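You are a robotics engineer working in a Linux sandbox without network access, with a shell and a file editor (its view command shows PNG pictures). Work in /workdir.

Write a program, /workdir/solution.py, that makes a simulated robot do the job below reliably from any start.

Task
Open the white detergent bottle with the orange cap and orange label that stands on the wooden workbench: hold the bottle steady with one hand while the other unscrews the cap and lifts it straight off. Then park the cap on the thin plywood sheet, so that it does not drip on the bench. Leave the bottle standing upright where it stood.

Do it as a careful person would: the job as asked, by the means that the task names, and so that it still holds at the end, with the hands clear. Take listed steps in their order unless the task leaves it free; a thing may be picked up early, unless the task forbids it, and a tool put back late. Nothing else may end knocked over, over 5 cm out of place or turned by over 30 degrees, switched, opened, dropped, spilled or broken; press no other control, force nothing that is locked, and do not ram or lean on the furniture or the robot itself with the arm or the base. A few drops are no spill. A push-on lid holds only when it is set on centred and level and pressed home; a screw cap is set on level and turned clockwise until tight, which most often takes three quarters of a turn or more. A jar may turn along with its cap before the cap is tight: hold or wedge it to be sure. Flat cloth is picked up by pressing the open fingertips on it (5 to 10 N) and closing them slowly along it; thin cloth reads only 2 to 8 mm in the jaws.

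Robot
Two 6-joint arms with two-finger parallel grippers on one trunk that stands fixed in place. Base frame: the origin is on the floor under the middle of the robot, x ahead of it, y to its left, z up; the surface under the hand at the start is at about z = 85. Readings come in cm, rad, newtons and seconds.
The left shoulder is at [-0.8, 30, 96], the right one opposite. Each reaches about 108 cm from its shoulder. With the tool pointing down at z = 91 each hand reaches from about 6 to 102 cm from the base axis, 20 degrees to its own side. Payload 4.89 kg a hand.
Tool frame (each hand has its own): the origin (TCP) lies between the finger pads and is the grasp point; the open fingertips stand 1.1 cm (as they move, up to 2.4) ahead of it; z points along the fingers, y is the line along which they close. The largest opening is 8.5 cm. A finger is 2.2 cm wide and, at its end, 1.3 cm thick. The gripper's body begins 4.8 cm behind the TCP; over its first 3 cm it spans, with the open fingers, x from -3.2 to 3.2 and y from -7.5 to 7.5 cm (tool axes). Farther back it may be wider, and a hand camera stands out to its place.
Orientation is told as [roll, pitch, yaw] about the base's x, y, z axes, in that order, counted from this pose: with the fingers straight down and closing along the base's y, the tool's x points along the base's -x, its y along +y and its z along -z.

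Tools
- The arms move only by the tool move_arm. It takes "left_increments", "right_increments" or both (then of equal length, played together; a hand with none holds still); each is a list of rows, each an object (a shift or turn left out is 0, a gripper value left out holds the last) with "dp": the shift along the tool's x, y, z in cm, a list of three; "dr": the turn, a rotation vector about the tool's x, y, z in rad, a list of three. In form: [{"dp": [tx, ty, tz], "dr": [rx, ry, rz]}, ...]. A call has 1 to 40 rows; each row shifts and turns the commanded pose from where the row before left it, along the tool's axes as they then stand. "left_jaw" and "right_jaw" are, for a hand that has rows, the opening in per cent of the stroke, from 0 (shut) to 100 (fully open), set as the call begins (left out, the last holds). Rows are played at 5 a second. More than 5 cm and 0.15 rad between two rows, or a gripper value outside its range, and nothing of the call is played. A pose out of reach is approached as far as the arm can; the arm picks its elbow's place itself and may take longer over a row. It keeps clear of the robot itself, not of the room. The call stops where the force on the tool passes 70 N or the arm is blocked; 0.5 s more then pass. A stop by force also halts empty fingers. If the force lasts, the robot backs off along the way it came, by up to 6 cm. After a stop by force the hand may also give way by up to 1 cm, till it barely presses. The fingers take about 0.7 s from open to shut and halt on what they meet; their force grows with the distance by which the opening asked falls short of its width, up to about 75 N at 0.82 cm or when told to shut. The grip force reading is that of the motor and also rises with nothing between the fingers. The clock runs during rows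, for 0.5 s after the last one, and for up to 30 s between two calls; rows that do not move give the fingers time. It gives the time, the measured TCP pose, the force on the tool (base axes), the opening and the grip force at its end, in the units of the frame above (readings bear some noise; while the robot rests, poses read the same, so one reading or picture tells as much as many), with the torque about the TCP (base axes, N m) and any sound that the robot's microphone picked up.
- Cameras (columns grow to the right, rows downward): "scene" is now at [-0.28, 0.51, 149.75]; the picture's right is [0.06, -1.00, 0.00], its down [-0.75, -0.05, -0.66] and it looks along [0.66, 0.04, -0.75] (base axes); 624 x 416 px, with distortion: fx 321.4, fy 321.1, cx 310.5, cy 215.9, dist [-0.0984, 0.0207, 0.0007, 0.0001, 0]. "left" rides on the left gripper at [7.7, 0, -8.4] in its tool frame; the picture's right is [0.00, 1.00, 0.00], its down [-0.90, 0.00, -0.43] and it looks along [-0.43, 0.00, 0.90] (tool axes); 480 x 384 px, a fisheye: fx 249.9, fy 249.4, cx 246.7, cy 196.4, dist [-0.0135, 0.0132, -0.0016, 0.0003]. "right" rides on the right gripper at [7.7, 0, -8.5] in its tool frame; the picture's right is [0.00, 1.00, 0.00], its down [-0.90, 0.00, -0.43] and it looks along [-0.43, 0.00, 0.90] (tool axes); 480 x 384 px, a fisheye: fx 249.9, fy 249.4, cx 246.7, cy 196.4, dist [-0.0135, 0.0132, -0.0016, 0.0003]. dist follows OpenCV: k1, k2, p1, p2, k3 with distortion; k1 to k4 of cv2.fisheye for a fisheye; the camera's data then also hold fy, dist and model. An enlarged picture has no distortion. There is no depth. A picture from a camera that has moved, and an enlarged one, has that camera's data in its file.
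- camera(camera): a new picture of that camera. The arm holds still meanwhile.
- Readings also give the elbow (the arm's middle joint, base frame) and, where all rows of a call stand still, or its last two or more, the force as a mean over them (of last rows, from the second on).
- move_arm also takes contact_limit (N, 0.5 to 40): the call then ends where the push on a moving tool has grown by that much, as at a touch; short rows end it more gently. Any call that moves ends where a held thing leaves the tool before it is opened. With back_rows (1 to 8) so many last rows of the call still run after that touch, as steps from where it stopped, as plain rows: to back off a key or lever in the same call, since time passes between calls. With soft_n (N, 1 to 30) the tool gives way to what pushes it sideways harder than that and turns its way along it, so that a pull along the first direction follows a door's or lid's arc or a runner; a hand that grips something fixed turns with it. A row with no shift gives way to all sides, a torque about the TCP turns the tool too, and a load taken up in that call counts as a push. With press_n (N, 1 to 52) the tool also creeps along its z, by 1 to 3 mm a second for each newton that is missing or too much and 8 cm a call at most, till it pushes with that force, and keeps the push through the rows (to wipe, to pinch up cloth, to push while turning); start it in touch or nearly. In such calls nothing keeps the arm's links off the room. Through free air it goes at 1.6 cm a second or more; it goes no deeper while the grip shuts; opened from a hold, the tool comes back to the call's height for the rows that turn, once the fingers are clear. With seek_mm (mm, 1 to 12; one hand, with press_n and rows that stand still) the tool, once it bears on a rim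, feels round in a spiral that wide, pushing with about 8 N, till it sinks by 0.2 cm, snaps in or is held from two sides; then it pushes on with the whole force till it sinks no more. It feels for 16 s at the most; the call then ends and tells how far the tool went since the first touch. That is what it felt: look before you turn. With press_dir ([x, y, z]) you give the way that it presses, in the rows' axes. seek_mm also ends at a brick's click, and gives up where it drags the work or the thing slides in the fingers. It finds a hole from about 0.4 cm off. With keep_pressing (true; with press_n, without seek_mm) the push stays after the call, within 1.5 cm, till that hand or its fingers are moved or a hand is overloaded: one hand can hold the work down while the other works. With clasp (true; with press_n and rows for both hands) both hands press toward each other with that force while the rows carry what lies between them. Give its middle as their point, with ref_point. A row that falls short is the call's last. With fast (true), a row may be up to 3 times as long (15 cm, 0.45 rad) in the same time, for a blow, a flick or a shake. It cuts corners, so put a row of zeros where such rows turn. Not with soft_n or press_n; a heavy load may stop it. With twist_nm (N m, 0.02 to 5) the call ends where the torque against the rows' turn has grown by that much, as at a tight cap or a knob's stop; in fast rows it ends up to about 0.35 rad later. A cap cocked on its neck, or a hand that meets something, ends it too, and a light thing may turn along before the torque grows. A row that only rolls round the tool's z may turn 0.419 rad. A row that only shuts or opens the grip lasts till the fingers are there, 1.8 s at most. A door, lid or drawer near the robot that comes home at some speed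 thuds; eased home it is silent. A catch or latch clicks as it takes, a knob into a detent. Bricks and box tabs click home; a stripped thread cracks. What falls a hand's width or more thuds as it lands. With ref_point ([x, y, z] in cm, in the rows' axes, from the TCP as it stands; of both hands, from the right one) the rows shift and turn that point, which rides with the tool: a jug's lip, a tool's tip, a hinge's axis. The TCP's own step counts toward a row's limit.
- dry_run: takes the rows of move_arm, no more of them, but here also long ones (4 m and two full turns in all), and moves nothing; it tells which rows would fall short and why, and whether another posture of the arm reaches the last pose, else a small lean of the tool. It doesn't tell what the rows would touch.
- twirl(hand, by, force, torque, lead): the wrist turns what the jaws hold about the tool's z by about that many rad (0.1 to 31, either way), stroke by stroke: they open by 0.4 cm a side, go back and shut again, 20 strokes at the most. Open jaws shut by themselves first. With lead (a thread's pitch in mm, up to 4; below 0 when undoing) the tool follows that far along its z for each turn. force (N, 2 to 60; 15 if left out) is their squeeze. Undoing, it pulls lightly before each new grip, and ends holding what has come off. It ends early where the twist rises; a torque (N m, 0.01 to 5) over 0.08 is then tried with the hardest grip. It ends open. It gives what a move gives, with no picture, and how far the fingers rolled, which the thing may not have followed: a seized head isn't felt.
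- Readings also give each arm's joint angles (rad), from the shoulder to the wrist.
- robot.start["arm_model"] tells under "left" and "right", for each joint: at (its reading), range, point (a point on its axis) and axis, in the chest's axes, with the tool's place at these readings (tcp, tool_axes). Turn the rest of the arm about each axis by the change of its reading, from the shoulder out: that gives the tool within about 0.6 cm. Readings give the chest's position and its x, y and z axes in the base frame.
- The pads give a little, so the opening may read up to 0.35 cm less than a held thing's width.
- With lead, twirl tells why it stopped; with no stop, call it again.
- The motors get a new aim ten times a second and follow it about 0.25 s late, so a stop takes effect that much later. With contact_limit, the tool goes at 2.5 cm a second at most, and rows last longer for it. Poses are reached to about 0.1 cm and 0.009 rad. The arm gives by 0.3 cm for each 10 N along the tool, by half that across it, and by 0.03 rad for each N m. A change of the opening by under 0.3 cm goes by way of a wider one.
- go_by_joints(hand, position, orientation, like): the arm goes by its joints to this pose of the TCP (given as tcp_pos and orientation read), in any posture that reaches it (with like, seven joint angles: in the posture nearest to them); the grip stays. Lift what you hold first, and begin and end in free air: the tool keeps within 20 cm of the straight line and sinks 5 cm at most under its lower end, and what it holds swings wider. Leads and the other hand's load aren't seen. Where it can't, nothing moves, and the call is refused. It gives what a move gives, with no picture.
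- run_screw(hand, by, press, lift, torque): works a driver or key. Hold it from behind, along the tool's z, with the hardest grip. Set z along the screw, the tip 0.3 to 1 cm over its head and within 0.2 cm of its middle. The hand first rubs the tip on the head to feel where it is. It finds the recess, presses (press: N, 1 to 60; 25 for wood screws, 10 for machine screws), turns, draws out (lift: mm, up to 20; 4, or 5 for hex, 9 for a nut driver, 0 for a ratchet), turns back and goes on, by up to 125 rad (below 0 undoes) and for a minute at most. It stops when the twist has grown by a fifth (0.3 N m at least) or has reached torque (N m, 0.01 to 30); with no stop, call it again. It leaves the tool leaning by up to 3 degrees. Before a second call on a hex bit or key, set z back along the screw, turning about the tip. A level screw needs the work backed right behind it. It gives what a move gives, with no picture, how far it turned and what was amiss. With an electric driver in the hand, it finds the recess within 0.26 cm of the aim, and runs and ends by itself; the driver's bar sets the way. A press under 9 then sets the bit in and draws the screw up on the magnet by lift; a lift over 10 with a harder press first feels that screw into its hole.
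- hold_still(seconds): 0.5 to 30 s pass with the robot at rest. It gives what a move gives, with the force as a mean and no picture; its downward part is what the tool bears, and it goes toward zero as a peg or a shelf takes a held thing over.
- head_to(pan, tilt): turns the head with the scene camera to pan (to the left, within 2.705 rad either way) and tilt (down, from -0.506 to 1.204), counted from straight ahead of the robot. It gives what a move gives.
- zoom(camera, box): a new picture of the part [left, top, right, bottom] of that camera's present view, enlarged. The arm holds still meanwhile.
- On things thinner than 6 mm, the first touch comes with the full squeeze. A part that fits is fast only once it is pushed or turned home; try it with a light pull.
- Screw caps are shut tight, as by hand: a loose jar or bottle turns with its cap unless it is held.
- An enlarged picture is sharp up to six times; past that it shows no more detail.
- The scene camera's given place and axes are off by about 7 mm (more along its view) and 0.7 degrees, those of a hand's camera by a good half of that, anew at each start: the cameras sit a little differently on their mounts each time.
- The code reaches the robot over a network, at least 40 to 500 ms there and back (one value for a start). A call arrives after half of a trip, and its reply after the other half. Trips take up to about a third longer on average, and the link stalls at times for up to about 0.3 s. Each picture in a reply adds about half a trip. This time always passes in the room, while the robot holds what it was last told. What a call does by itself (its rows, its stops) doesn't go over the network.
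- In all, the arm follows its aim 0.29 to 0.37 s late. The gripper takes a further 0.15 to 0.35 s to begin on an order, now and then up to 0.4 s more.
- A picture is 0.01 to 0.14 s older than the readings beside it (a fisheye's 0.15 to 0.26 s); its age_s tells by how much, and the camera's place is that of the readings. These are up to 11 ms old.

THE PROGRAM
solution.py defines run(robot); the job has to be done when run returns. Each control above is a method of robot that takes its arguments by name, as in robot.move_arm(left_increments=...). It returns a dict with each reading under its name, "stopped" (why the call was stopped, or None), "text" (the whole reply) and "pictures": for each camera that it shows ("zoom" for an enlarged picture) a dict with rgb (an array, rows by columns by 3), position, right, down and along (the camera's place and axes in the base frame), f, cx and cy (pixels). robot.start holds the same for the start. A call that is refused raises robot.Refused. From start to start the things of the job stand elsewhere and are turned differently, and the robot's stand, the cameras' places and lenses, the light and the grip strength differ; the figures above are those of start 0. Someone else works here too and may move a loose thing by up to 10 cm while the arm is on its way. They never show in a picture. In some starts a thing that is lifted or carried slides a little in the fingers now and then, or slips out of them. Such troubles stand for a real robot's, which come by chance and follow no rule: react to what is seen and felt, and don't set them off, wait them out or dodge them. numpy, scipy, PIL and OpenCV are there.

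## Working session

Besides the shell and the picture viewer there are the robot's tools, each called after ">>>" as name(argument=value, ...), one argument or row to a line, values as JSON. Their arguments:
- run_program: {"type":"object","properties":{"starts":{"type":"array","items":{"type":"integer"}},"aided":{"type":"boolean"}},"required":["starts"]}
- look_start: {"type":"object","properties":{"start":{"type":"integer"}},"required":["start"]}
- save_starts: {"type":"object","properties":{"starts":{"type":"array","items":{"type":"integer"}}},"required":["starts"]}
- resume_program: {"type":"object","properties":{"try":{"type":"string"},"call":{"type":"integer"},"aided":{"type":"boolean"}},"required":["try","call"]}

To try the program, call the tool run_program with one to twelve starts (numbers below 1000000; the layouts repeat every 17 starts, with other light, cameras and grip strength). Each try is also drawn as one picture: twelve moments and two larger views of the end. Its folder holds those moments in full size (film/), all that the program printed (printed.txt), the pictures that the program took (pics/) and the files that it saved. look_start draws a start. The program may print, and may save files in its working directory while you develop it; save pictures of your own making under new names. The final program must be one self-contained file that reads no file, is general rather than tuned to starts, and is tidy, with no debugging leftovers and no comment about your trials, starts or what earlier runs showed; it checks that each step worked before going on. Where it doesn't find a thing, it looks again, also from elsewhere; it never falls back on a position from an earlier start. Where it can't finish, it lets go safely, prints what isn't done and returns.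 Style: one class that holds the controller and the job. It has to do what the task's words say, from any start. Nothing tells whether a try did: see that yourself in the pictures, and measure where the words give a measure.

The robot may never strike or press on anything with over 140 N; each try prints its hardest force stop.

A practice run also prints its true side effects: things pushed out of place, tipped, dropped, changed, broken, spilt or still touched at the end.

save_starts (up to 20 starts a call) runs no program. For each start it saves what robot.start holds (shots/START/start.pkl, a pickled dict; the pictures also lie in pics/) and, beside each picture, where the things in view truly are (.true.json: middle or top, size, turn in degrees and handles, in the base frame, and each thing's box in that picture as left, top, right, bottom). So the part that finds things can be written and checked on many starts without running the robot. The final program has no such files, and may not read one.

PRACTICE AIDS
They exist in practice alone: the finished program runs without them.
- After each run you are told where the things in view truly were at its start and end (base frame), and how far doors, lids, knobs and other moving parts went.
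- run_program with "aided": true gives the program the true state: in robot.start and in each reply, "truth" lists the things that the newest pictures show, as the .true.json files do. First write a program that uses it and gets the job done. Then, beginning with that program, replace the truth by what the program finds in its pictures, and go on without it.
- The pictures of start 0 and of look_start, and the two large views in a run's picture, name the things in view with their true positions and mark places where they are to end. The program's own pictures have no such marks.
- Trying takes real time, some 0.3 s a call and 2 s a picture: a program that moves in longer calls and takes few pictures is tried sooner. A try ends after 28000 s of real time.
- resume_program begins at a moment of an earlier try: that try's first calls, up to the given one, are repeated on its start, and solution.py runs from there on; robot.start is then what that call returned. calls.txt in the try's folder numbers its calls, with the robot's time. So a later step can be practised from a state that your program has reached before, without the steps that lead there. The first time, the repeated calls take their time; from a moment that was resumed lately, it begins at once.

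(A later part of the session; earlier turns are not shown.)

>>> run_program(
  starts=[45,46,47,48,49,50,51,52,53,54,55,56],
)

```text
start 45: the program ran to its end; ended at 237 s after 95 calls; force stops 0; side effects: none; picture: runs/025_start45/film.png
truly, at the start (base frame, cm): detergent bottle middle [55.3, -5.0, 97.4], turned 166.0 degrees; lid middle [55.3, -5.0, 108.9], turned 166.0 degrees; plywood sheet middle [96.3, 10.6, 85.1], turned -74.0 degrees
truly, at the end (base frame, cm): detergent bottle middle [55.3, -4.9, 97.4], turned 166.0 degrees; lid middle [85.4, 13.1, 86.5], turned 44.0 degrees; plywood sheet middle [96.3, 10.6, 85.1], turned -74.0 degrees
truly, parts that move: wire cutters handle turns from 0 (shut) to 22 (open) degrees: -0 at the start, -0 to -0 on the way, -0 at the end
The cap slipped out of the fingers.
Done: the cap lies on the sheet and the open bottle stands in its place.

start 46: the program ran to its end; ended at 182 s after 79 calls; force stops 0; side effects: none; picture: runs/025_start46/film.png
truly, at the start (base frame, cm): detergent bottle middle [56.5, 3.1, 97.4], turned -164.0 degrees; lid middle [56.5, 3.1, 108.9], turned -164.0 degrees; plywood sheet middle [86.3, 15.7, 85.1], turned -74.0 degrees
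truly, at the end (base frame, cm): detergent bottle middle [56.5, 3.2, 97.4], turned -164.0 degrees; lid middle [81.4, 15.6, 86.5], turned 112.0 degrees; plywood sheet middle [86.3, 15.7, 85.1], turned -74.0 degrees
truly, parts that move: wire cutters handle turns from 0 (shut) to 22 (open) degrees: -0 at the start, -0 to -0 on the way, -0 at the end
Done: the cap lies on the sheet and the open bottle stands in its place.

start 47: the program ran to its end; ended at 189 s after 76 calls; force stops 0; side effects: none; picture: runs/025_start47/film.png
truly, at the start (base frame, cm): detergent bottle middle [74.5, -32.7, 97.4], turned -81.0 degrees; lid middle [74.5, -32.7, 108.9], turned -81.0 degrees; plywood sheet middle [96.3, 15.7, 85.1], turned -74.0 degrees
truly, at the end (base frame, cm): detergent bottle middle [74.5, -32.7, 97.4], turned -81.0 degrees; lid middle [90.5, 6.5, 86.5], turned -178.0 degrees; plywood sheet middle [96.3, 15.7, 85.1], turned -74.0 degrees
truly, parts that move: claw finger slides from 0 (shut) to 17 (open) mm: 0 at the start, 0 to 0 on the way, 0 at the end; wrist link turns from -90 (shut) to 90 (open) degrees: 0 at the start, 0 to 0 on the way, 0 at the end; forearm link turns from -75 (shut) to 105 (open) degrees: -0 at the start, -0 to -0 on the way, -0 at the end; arm power switch slides from 0 (shut) to 14 (open) mm: 0 at the start, 0 to 0 on the way, 0 at the end; upper arm link turns from -90 (shut) to 90 (open) degrees: -0 at the start, -0 to -0 on the way, -0 at the end; curl key slides from 0 (shut) to 2 (open) mm: -0 at the start, -0 to -0 on the way, -0 at the end; home key slides from 0 (shut) to 2 (open) mm: -0 at the start, -0 to -0 on the way, -0 at the end; arm turntable turns from -135 (shut) to 135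 (open) degrees: -0 at the start, -0 to -0 on the way, -0 at the end
Done: the cap lies on the sheet and the open bottle stands in its place.

start 48: the program ran to its end; ended at 281 s after 102 calls; force stops 0; side effects: none; picture: runs/025_start48/film.png
truly, at the start (base frame, cm): detergent bottle middle [51.9, -46.1, 97.4], turned 161.0 degrees; lid middle [51.9, -46.1, 108.9], turned 161.0 degrees; plywood sheet middle [91.3, 10.6, 85.1], turned -74.0 degrees
truly, at the end (base frame, cm): detergent bottle middle [52.0, -46.1, 97.4], turned 161.0 degrees; lid middle [88.4, 6.0, 86.5], turned -7.0 degrees; plywood sheet middle [91.3, 10.6, 85.1], turned -74.0 degrees
truly, parts that move: claw finger slides from 0 (shut) to 17 (open) mm: 0 at the start, 0 to 0 on the way, 0 at the end; arm power switch slides from 0 (shut) to 14 (open) mm: 0 at the start, 0 to 0 on the way, 0 at the end; wrist link turns from -90 (shut) to 90 (open) degrees: 0 at the start, 0 to 0 on the way, 0 at the end; curl key slides from 0 (shut) to 2 (open) mm: -0 at the start, -0 to -0 on the way, -0 at the end; home key slides from 0 (shut) to 2 (open) mm: -0 at the start, -0 to -0 on the way, -0 at the end; grip key slides from 0 (shut) to 2 (open) mm: -0 at the start, -0 to -0 on the way, -0 at the end; turn dial turns from -70 (shut) to 70 (open) degrees: 0 at the start, 0 to 0 on the way, 0 at the end; forearm link turns from -75 (shut) to 105 (open) degrees: -0 at the start, -0 to -0 on the way, -0 at the end
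The cap slipped out of the fingers.
Done: the cap lies on the sheet and the open bottle stands in its place.

start 49: the program ran to its end; ended at 199 s after 74 calls; force stops 0; side effects: none; picture: runs/025_start49/film.png
truly, at the start (base frame, cm): detergent bottle middle [61.5, -21.4, 97.4], turned -55.0 degrees; lid middle [61.5, -21.4, 108.9], turned -55.0 degrees; plywood sheet middle [86.3, 15.7, 85.1], turned -74.0 degrees
truly, at the end (base frame, cm): detergent bottle middle [61.5, -21.6, 97.4], turned -56.0 degrees; lid middle [82.3, 10.6, 86.5], turned 141.0 degrees; plywood sheet middle [86.3, 15.7, 85.1], turned -74.0 degrees
truly, parts that move: claw finger slides from 0 (shut) to 17 (open) mm: 0 at the start, 0 to 0 on the way, 0 at the end; wrist link turns from -90 (shut) to 90 (open) degrees: 0 at the start, 0 to 0 on the way, 0 at the end; forearm link turns from -75 (shut) to 105 (open) degrees: -0 at the start, -0 to -0 on the way, -0 at the end; upper arm link turns from -90 (shut) to 90 (open) degrees: -0 at the start, -0 to -0 on the way, -0 at the end; wire cutters handle turns from 0 (shut) to 22 (open) degrees: -0 at the start, -0 to -0 on the way, -0 at the end
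Done: the cap lies on the sheet and the open bottle stands in its place.

start 50: the program ran to its end; ended at 202 s after 78 calls; force stops 0; side effects: none; picture: runs/025_start50/film.png
truly, at the start (base frame, cm): detergent bottle middle [49.7, -27.1, 97.4], turned -173.0 degrees; lid middle [49.7, -27.1, 108.9], turned -173.0 degrees; plywood sheet middle [91.3, 15.6, 85.1], turned -74.0 degrees
truly, at the end (base frame, cm): detergent bottle middle [49.8, -27.1, 97.4], turned -173.0 degrees; lid middle [81.3, 17.7, 86.5], turned 100.0 degrees; plywood sheet middle [91.3, 15.6, 85.1], turned -74.0 degrees
truly, parts that move: wire cutters handle turns from 0 (shut) to 22 (open) degrees: -0 at the start, -0 to -0 on the way, -0 at the end
Done: the cap lies on the sheet and the open bottle stands in its place.

start 51: the program ran to its end; ended at 234 s after 91 calls; force stops 0; side effects: none; picture: runs/025_start51/film.png
truly, at the start (base frame, cm): detergent bottle middle [59.9, -26.6, 97.4], turned -65.0 degrees; lid middle [59.9, -26.6, 108.9], turned -65.0 degrees; plywood sheet middle [91.3, 20.6, 85.1], turned -74.0 degrees
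truly, at the end (base frame, cm): detergent bottle middle [59.9, -26.6, 97.4], turned -65.0 degrees; lid middle [87.7, 20.0, 86.5], turned -171.0 degrees; plywood sheet middle [91.3, 20.6, 85.1], turned -74.0 degrees
truly, parts that move: claw finger slides from 0 (shut) to 17 (open) mm: 0 at the start, 0 to 0 on the way, 0 at the end; arm power switch slides from 0 (shut) to 14 (open) mm: 0 at the start, 0 to 0 on the way, 0 at the end; wrist link turns from -90 (shut) to 90 (open) degrees: 0 at the start, 0 to 0 on the way, 0 at the end; forearm link turns from -75 (shut) to 105 (open) degrees: -0 at the start, -0 to -0 on the way, -0 at the end; upper arm link turns from -90 (shut) to 90 (open) degrees: -0 at the start, -0 to -0 on the way, -0 at the end; curl key slides from 0 (shut) to 2 (open) mm: -0 at the start, -0 to -0 on the way, -0 at the end; home key slides from 0 (shut) to 2 (open) mm: -0 at the start, -0 to -0 on the way, -0 at the end; turn dial turns from -70 (shut) to 70 (open) degrees: 0 at the start, 0 to 0 on the way, 0 at the end
The cap slipped out of the fingers.
Done: the cap lies on the sheet and the open bottle stands in its place.

start 52: the program ran to its end; ended at 183 s after 76 calls; force stops 0; side effects: none; picture: runs/025_start52/film.png
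truly, at the start (base frame, cm): detergent bottle middle [62.5, -22.2, 97.4], turned 131.0 degrees; lid middle [62.5, -22.2, 108.9], turned 131.0 degrees; plywood sheet middle [91.3, 10.6, 85.1], turned -74.0 degrees
truly, at the end (base frame, cm): detergent bottle middle [62.6, -22.0, 97.4], turned 132.0 degrees; lid middle [83.8, 14.9, 86.5], turned 3.0 degrees; plywood sheet middle [91.3, 10.6, 85.1], turned -74.0 degrees
truly, parts that move: wire cutters handle turns from 0 (shut) to 22 (open) degrees: -0 at the start, -0 to -0 on the way, -0 at the end
Done: the cap lies on the sheet and the open bottle stands in its place.

start 53: the program ran to its end; ended at 199 s after 80 calls; force stops 0; side effects: none; picture: runs/025_start53/film.png
truly, at the start (base frame, cm): detergent bottle middle [72.0, -27.9, 97.4], turned -175.0 degrees; lid middle [72.0, -27.9, 108.9], turned -175.0 degrees; plywood sheet middle [96.3, 10.7, 85.1], turned -74.0 degrees
truly, at the end (base frame, cm): detergent bottle middle [72.0, -27.8, 97.4], turned -175.0 degrees; lid middle [90.9, 3.5, 86.5], turned 57.0 degrees; plywood sheet middle [96.3, 10.7, 85.1], turned -74.0 degrees
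truly, parts that move: claw finger slides from 0 (shut) to 17 (open) mm: 0 at the start, 0 to 0 on the way, 0 at the end; wrist link turns from -90 (shut) to 90 (open) degrees: 0 at the start, 0 to 0 on the way, 0 at the end; forearm link turns from -75 (shut) to 105 (open) degrees: -0 at the start, -0 to -0 on the way, -0 at the end; upper arm link turns from -90 (shut) to 90 (open) degrees: -0 at the start, -0 to -0 on the way, -0 at the end
Done: the cap lies on the sheet and the open bottle stands in its place.

start 54: the program ran to its end; ended at 196 s after 80 calls; force stops 0; side effects: none; picture: runs/025_start54/film.png
truly, at the start (base frame, cm): detergent bottle middle [64.3, -30.2, 97.4], turned 157.0 degrees; lid middle [64.3, -30.2, 108.9], turned 157.0 degrees; plywood sheet middle [86.3, 20.7, 85.1], turned -74.0 degrees
truly, at the end (base frame, cm): detergent bottle middle [64.4, -30.2, 97.4], turned 157.0 degrees; lid middle [83.0, 16.9, 86.5], turned 63.0 degrees; plywood sheet middle [86.3, 20.7, 85.1], turned -74.0 degrees
truly, parts that move: claw finger slides from 0 (shut) to 17 (open) mm: 0 at the start, 0 to 0 on the way, 0 at the end; wrist link turns from -90 (shut) to 90 (open) degrees: 0 at the start, 0 to 0 on the way, 0 at the end; forearm link turns from -75 (shut) to 105 (open) degrees: -0 at the start, -0 to -0 on the way, -0 at the end; arm power switch slides from 0 (shut) to 14 (open) mm: 0 at the start, 0 to 0 on the way, 0 at the end; upper arm link turns from -90 (shut) to 90 (open) degrees: -0 at the start, -0 to -0 on the way, -0 at the end; curl key slides from 0 (shut) to 2 (open) mm: -0 at the start, -0 to -0 on the way, -0 at the end; home key slides from 0 (shut) to 2 (open) mm: -0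 at the start, -0 to -0 on the way, -0 at the end; arm turntable turns from -135 (shut) to 135 (open) degrees: -0 at the start, -0 to -0 on the way, -0 at the end
Done: the cap lies on the sheet and the open bottle stands in its place.

start 55: the program ran to its end; ended at 197 s after 76 calls; force stops 0; side effects: none; picture: runs/025_start55/film.png
truly, at the start (base frame, cm): detergent bottle middle [74.9, -29.4, 97.4], turned 131.0 degrees; lid middle [74.9, -29.4, 108.9], turned 131.0 degrees; plywood sheet middle [96.3, 15.7, 85.1], turned -74.0 degrees
truly, at the end (base frame, cm): detergent bottle middle [74.9, -29.4, 97.4], turned 131.0 degrees; lid middle [90.6, 6.1, 86.5], turned 30.0 degrees; plywood sheet middle [96.3, 15.7, 85.1], turned -74.0 degrees
truly, parts that move: claw finger slides from 0 (shut) to 17 (open) mm: 0 at the start, 0 to 0 on the way, 0 at the end; wrist link turns from -90 (shut) to 90 (open) degrees: 0 at the start, 0 to 0 on the way, 0 at the end; forearm link turns from -75 (shut) to 105 (open) degrees: -0 at the start, -0 to -0 on the way, -0 at the end; arm power switch slides from 0 (shut) to 14 (open) mm: 0 at the start, 0 to 0 on the way, 0 at the end; upper arm link turns from -90 (shut) to 90 (open) degrees: -0 at the start, -0 to -0 on the way, -0 at the end; arm turntable turns from -135 (shut) to 135 (open) degrees: -0 at the start, -0 to -0 on the way, -0 at the end; turn dial turns from -70 (shut) to 70 (open) degrees: 0 at the start, 0 to 0 on the way, 0 at the end; curl key slides from 0 (shut) to 2 (open) mm: -0 at the start, -0 to -0 on the way, -0 at the end
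Done: the cap lies on the sheet and the open bottle stands in its place.

start 56: the program ran to its end; ended at 228 s after 92 calls; force stops 0; side effects: none; picture: runs/025_start56/film.png
truly, at the start (base frame, cm): detergent bottle middle [51.1, -11.2, 97.4], turned -46.0 degrees; lid middle [51.1, -11.2, 108.9], turned -46.0 degrees; plywood sheet middle [91.3, 10.7, 85.1], turned -74.0 degrees
truly, at the end (base frame, cm): detergent bottle middle [51.1, -11.2, 97.4], turned -46.0 degrees; lid middle [85.9, 11.4, 86.5], turned -137.0 degrees; plywood sheet middle [91.3, 10.7, 85.1], turned -74.0 degrees
truly, parts that move: wire cutters handle turns from 0 (shut) to 22 (open) degrees: -0 at the start, -0 to -0 on the way, -0 at the end
The cap slipped out of the fingers.
Done: the cap lies on the sheet and the open bottle stands in its place.
```

```bash
cd /workdir && ls runs/025_start45/pics | tail -4; cat > dev/ends.py <<'EOF'
import glob, sys, cv2, numpy as np
ims = []
for d in sorted(glob.glob(f'/workdir/runs/{sys.argv[1]}_*')):
    im = cv2.imread(sorted(glob.glob(d + '/pics/*scene.png'))[-1])[130:320, 170:560]
    cv2.putText(im, d.split('start')[1], (4, 18), 0, 0.6, (0, 255, 255), 2)
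    ims.append(im)
while len(ims) % 3: ims.append(ims[0] * 0)
cv2.imwrite('/workdir/dev/ends.png', np.vstack([np.hstack(ims[k:k + 3]) for k in range(0, len(ims), 3)]))
EOF
python dev/ends.py 025
```

```text
118_zoom.json
118_zoom.png
120_scene.json
120_scene.png
```

View /workdir/dev/ends.png

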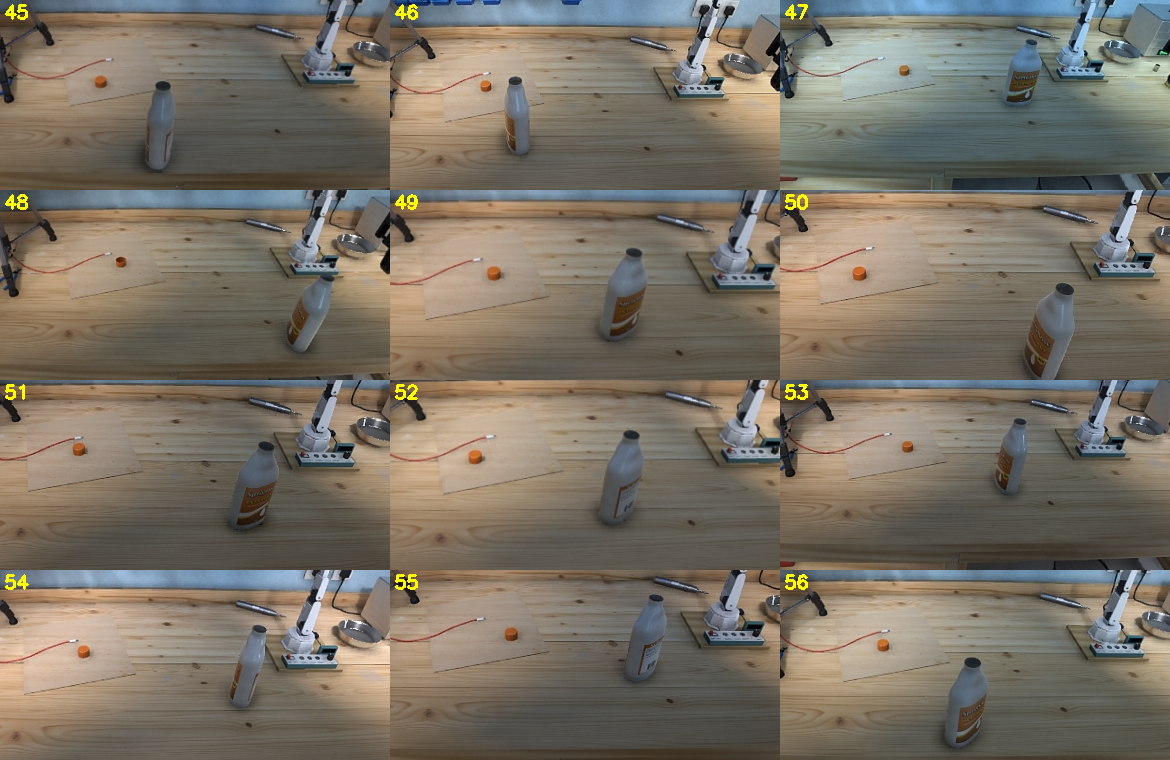

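View /workdir/runs/025_start45/film.png

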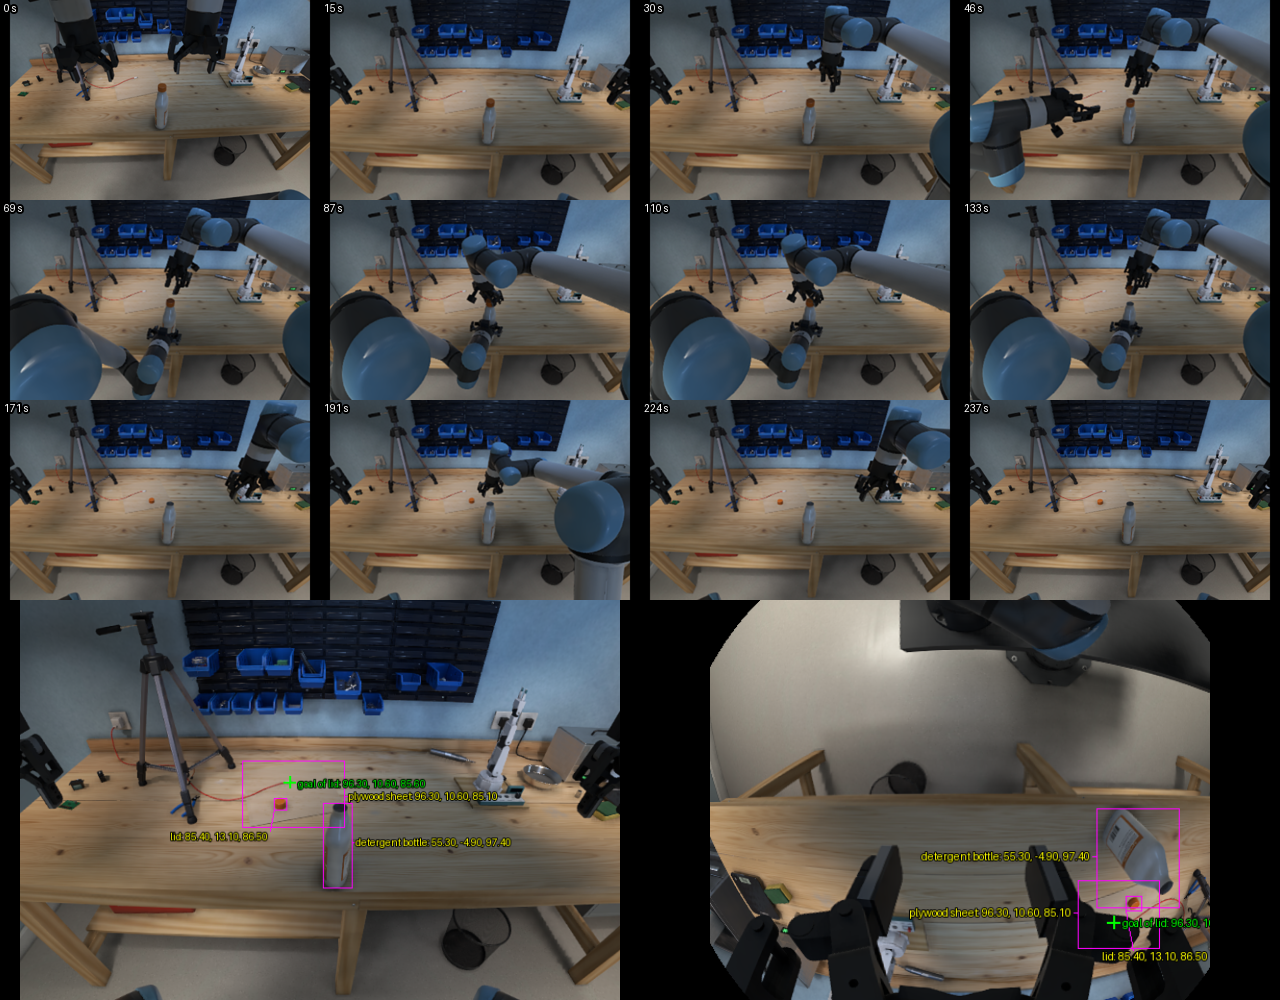

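>>> run_program(
  starts=[57,58,59,60,61,100003,250007,400009,555555,700001,850021,999999],
)

```text
start 57: the program ran to its end; ended at 205 s after 82 calls; force stops 0; side effects: none; picture: runs/026_start57/film.png
truly, at the start (base frame, cm): detergent bottle middle [50.1, -30.1, 97.4], turned -156.0 degrees; lid middle [50.1, -30.1, 108.9], turned -156.0 degrees; plywood sheet middle [86.3, 10.7, 85.1], turned -74.0 degrees
truly, at the end (base frame, cm): detergent bottle middle [50.1, -30.0, 97.4], turned -155.0 degrees; lid middle [84.3, 5.1, 86.5], turned 74.0 degrees; plywood sheet middle [86.3, 10.7, 85.1], turned -74.0 degrees
truly, parts that move: arm power switch slides from 0 (shut) to 14 (open) mm: 0 at the start, 0 to 0 on the way, 0 at the end
Done: the cap lies on the sheet and the open bottle stands in its place.

start 58: the program ran to its end; ended at 197 s after 82 calls; force stops 0; side effects: none; picture: runs/026_start58/film.png
truly, at the start (base frame, cm): detergent bottle middle [64.9, -32.4, 97.4], turned 90.0 degrees; lid middle [64.9, -32.4, 108.9], turned 90.0 degrees; plywood sheet middle [91.3, 15.7, 85.1], turned -74.0 degrees
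truly, at the end (base frame, cm): detergent bottle middle [64.9, -32.5, 97.4], turned 90.0 degrees; lid middle [88.7, 9.4, 86.5], turned -7.0 degrees; plywood sheet middle [91.3, 15.7, 85.1], turned -74.0 degrees
truly, parts that move: arm power switch slides from 0 (shut) to 14 (open) mm: 0 at the start, 0 to 0 on the way, 0 at the end; claw finger slides from 0 (shut) to 17 (open) mm: 0 at the start, 0 to 0 on the way, 0 at the end; wrist link turns from -90 (shut) to 90 (open) degrees: 0 at the start, 0 to 0 on the way, 0 at the end; forearm link turns from -75 (shut) to 105 (open) degrees: -0 at the start, -0 to -0 on the way, -0 at the end; upper arm link turns from -90 (shut) to 90 (open) degrees: -0 at the start, -0 to -0 on the way, -0 at the end; curl key slides from 0 (shut) to 2 (open) mm: -0 at the start, -0 to -0 on the way, -0 at the end; arm turntable turns from -135 (shut) to 135 (open) degrees: -0 at the start, -0 to -0 on the way, -0 at the end; turn dial turns from -70 (shut) to 70 (open) degrees: 0 at the start, 0 to 0 on the way, 0 at the end
Done: the cap lies on the sheet and the open bottle stands in its place.

start 59: the program ran to its end; ended at 188 s after 76 calls; force stops 0; side effects: none; picture: runs/026_start59/film.png
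truly, at the start (base frame, cm): detergent bottle middle [57.0, -22.0, 97.4], turned 146.0 degrees; lid middle [57.0, -22.0, 108.9], turned 146.0 degrees; plywood sheet middle [96.3, 10.7, 85.1], turned -74.0 degrees
truly, at the end (base frame, cm): detergent bottle middle [57.0, -21.9, 97.4], turned 146.0 degrees; lid middle [91.3, 0.4, 86.5], turned 76.0 degrees; plywood sheet middle [96.3, 10.7, 85.1], turned -74.0 degrees
Done: the cap lies on the sheet and the open bottle stands in its place.

start 60: the program ran to its end; ended at 193 s after 82 calls; force stops 0; side effects: none; picture: runs/026_start60/film.png
truly, at the start (base frame, cm): detergent bottle middle [54.2, -18.0, 97.4], turned 22.0 degrees; lid middle [54.2, -18.0, 108.9], turned 22.0 degrees; plywood sheet middle [91.3, 15.6, 85.1], turned -74.0 degrees
truly, at the end (base frame, cm): detergent bottle middle [54.2, -18.0, 97.4], turned 22.0 degrees; lid middle [87.0, 3.7, 86.5], turned -54.0 degrees; plywood sheet middle [91.3, 15.6, 85.1], turned -74.0 degrees
Done: the cap lies on the sheet and the open bottle stands in its place.

start 61: the program ran to its end; ended at 183 s after 76 calls; force stops 0; side effects: none; picture: runs/026_start61/film.png
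truly, at the start (base frame, cm): detergent bottle middle [60.2, -29.5, 97.4], turned 115.0 degrees; lid middle [60.2, -29.5, 108.9], turned 115.0 degrees; plywood sheet middle [91.3, 20.6, 85.1], turned -74.0 degrees
truly, at the end (base frame, cm): detergent bottle middle [60.2, -29.5, 97.4], turned 115.0 degrees; lid middle [88.6, 8.8, 86.5], turned -1.0 degrees; plywood sheet middle [91.3, 20.6, 85.1], turned -74.0 degrees
truly, parts that move: arm power switch slides from 0 (shut) to 14 (open) mm: 0 at the start, 0 to 0 on the way, 0 at the end; claw finger slides from 0 (shut) to 17 (open) mm: 0 at the start, 0 to 0 on the way, 0 at the end; wrist link turns from -90 (shut) to 90 (open) degrees: 0 at the start, 0 to 0 on the way, 0 at the end; forearm link turns from -75 (shut) to 105 (open) degrees: -0 at the start, -0 to -0 on the way, -0 at the end; upper arm link turns from -90 (shut) to 90 (open) degrees: -0 at the start, -0 to -0 on the way, -0 at the end; turn dial turns from -70 (shut) to 70 (open) degrees: 0 at the start, 0 to 0 on the way, 0 at the end; curl key slides from 0 (shut) to 2 (open) mm: -0 at the start, -0 to -0 on the way, -0 at the end; home key slides from 0 (shut) to 2 (open) mm: -0 at the start, -0 to -0 on the way, -0 at the end
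Done: the cap lies on the sheet and the open bottle stands in its place.

start 100003: the program ran to its end; ended at 197 s after 82 calls; force stops 0; side effects: none; picture: runs/026_start100003/film.png
truly, at the start (base frame, cm): detergent bottle middle [54.2, -18.0, 97.4], turned 22.0 degrees; lid middle [54.2, -18.0, 108.9], turned 22.0 degrees; plywood sheet middle [91.3, 15.7, 85.1], turned -74.0 degrees
truly, at the end (base frame, cm): detergent bottle middle [54.2, -18.0, 97.4], turned 22.0 degrees; lid middle [85.6, 4.5, 86.5], turned -38.0 degrees; plywood sheet middle [91.3, 15.7, 85.1], turned -74.0 degrees
Done: the cap lies on the sheet and the open bottle stands in its place.

start 250007: the program ran to its end; ended at 179 s after 76 calls; force stops 0; side effects: none; picture: runs/026_start250007/film.png
truly, at the start (base frame, cm): detergent bottle middle [51.1, -11.2, 97.4], turned -46.0 degrees; lid middle [51.1, -11.2, 108.9], turned -46.0 degrees; plywood sheet middle [91.3, 10.7, 85.1], turned -74.0 degrees
truly, at the end (base frame, cm): detergent bottle middle [51.1, -11.2, 97.4], turned -46.0 degrees; lid middle [86.3, 3.7, 86.5], turned -174.0 degrees; plywood sheet middle [91.3, 10.7, 85.1], turned -74.0 degrees
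Done: the cap lies on the sheet and the open bottle stands in its place.

start 400009: the program ran to its end; ended at 200 s after 80 calls; force stops 0; side effects: none; picture: runs/026_start400009/film.png
truly, at the start (base frame, cm): detergent bottle middle [49.7, -27.1, 97.4], turned -173.0 degrees; lid middle [49.7, -27.1, 108.9], turned -173.0 degrees; plywood sheet middle [91.3, 15.6, 85.1], turned -74.0 degrees
truly, at the end (base frame, cm): detergent bottle middle [49.7, -27.1, 97.4], turned -174.0 degrees; lid middle [86.6, 17.5, 86.5], turned 105.0 degrees; plywood sheet middle [91.3, 15.6, 85.1], turned -74.0 degrees
truly, parts that move: wire cutters handle turns from 0 (shut) to 22 (open) degrees: -0 at the start, -0 to -0 on the way, -0 at the end
Done: the cap lies on the sheet and the open bottle stands in its place.

start 555555: the program ran to its end; ended at 187 s after 77 calls; force stops 0; side effects: none; picture: runs/026_start555555/film.png
truly, at the start (base frame, cm): detergent bottle middle [56.5, 3.1, 97.4], turned -164.0 degrees; lid middle [56.5, 3.1, 108.9], turned -164.0 degrees; plywood sheet middle [86.3, 15.6, 85.1], turned -74.0 degrees
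truly, at the end (base frame, cm): detergent bottle middle [56.6, 3.1, 97.4], turned -164.0 degrees; lid middle [82.7, 16.4, 86.5], turned 98.0 degrees; plywood sheet middle [86.3, 15.6, 85.1], turned -74.0 degrees
truly, parts that move: wire cutters handle turns from 0 (shut) to 22 (open) degrees: -0 at the start, -0 to -0 on the way, -0 at the end
Done: the cap lies on the sheet and the open bottle stands in its place.

start 700001: the program ran to its end; ended at 195 s after 84 calls; force stops 0; side effects: none; picture: runs/026_start700001/film.png
truly, at the start (base frame, cm): detergent bottle middle [54.2, -18.0, 97.4], turned 22.0 degrees; lid middle [54.2, -18.0, 108.9], turned 22.0 degrees; plywood sheet middle [91.3, 15.6, 85.1], turned -74.0 degrees
truly, at the end (base frame, cm): detergent bottle middle [54.1, -18.0, 97.4], turned 22.0 degrees; lid middle [86.1, 3.2, 86.5], turned -59.0 degrees; plywood sheet middle [91.3, 15.6, 85.1], turned -74.0 degrees
Done: the cap lies on the sheet and the open bottle stands in its place.

start 850021: the program ran to its end; ended at 273 s after 102 calls; force stops 0; side effects: none; picture: runs/026_start850021/film.png
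truly, at the start (base frame, cm): detergent bottle middle [74.9, -29.4, 97.4], turned 131.0 degrees; lid middle [74.9, -29.4, 108.9], turned 131.0 degrees; plywood sheet middle [96.3, 15.7, 85.1], turned -74.0 degrees
truly, at the end (base frame, cm): detergent bottle middle [74.9, -29.5, 97.4], turned 131.0 degrees; lid middle [90.1, 6.0, 86.5], turned -151.0 degrees; plywood sheet middle [96.3, 15.7, 85.1], turned -74.0 degrees
truly, parts that move: arm power switch slides from 0 (shut) to 14 (open) mm: 0 at the start, 0 to 0 on the way, 0 at the end; claw finger slides from 0 (shut) to 17 (open) mm: 0 at the start, 0 to 0 on the way, 0 at the end; wrist link turns from -90 (shut) to 90 (open) degrees: 0 at the start, 0 to 0 on the way, 0 at the end; forearm link turns from -75 (shut) to 105 (open) degrees: -0 at the start, -0 to -0 on the way, -0 at the end; upper arm link turns from -90 (shut) to 90 (open) degrees: -0 at the start, -0 to -0 on the way, -0 at the end; arm turntable turns from -135 (shut) to 135 (open) degrees: -0 at the start, -0 to -0 on the way, -0 at the end; turn dial turns from -70 (shut) to 70 (open) degrees: 0 at the start, 0 to 0 on the way, 0 at the end; wire cutters handle turns from 0 (shut) to 22 (open) degrees: -0 at the start, -0 to -0 on the way, -0 at the end
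The cap slipped out of the fingers.
Done: the cap lies on the sheet and the open bottle stands in its place.

start 999999: the program ran to its end; ended at 187 s after 76 calls; force stops 0; side effects: none; picture: runs/026_start999999/film.png
truly, at the start (base frame, cm): detergent bottle middle [57.0, -22.0, 97.4], turned 146.0 degrees; lid middle [57.0, -22.0, 108.9], turned 146.0 degrees; plywood sheet middle [96.3, 10.7, 85.1], turned -74.0 degrees
truly, at the end (base frame, cm): detergent bottle middle [57.1, -22.0, 97.4], turned 146.0 degrees; lid middle [90.2, 0.9, 86.5], turned 81.0 degrees; plywood sheet middle [96.3, 10.7, 85.1], turned -74.0 degrees
Done: the cap lies on the sheet and the open bottle stands in its place.
```

```bash
cd /workdir && python dev/ends.py 026 && md5sum solution.py runs/025_start45/solution.py runs/026_start999999/solution.py && grep -c slipped runs/02[56]_*/printed.txt | grep -v ":0"; grep -l -i -E "thud|crack" runs/02[56]_*/calls.txt runs/02[56]_*/printed.txt
```

```text
1dd3f89b08cf65d326c8b29e9863c3bc  solution.py
1dd3f89b08cf65d326c8b29e9863c3bc  runs/025_start45/solution.py
1dd3f89b08cf65d326c8b29e9863c3bc  runs/026_start999999/solution.py
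runs/025_start45/printed.txt:1
runs/025_start48/printed.txt:1
runs/025_start51/printed.txt:1
runs/025_start56/printed.txt:1
runs/026_start850021/printed.txt:1
```

View /workdir/dev/ends.png

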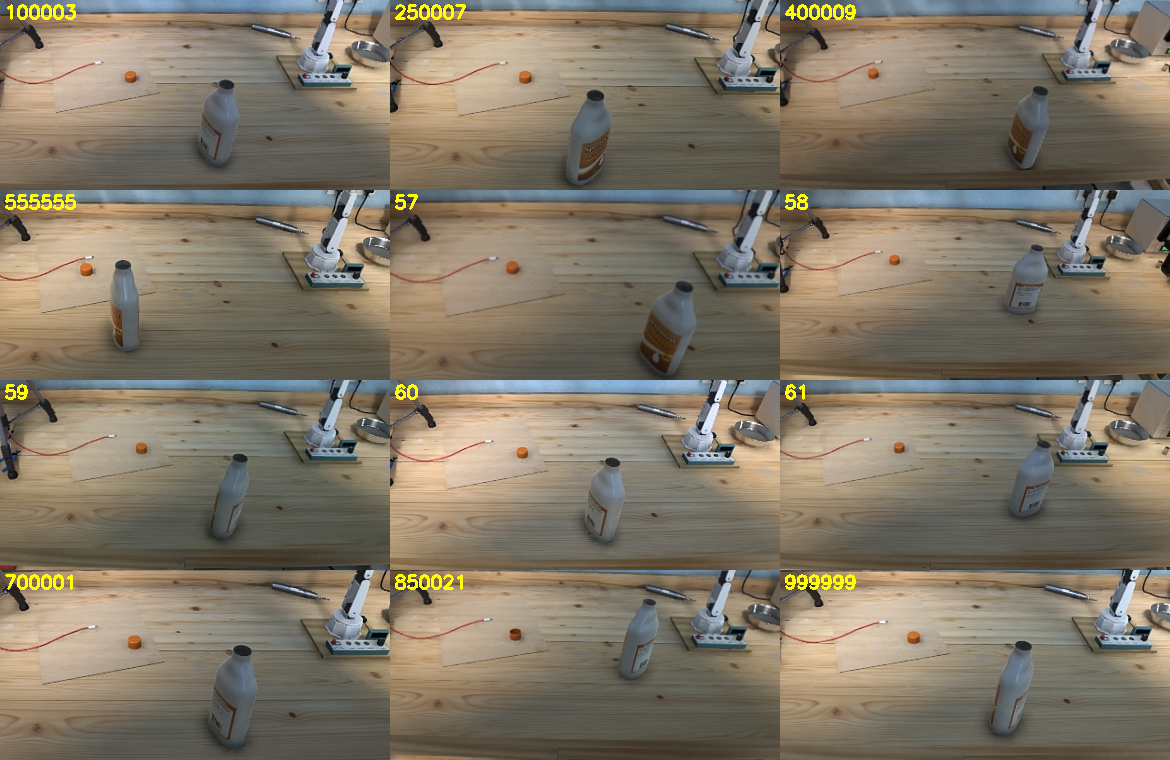

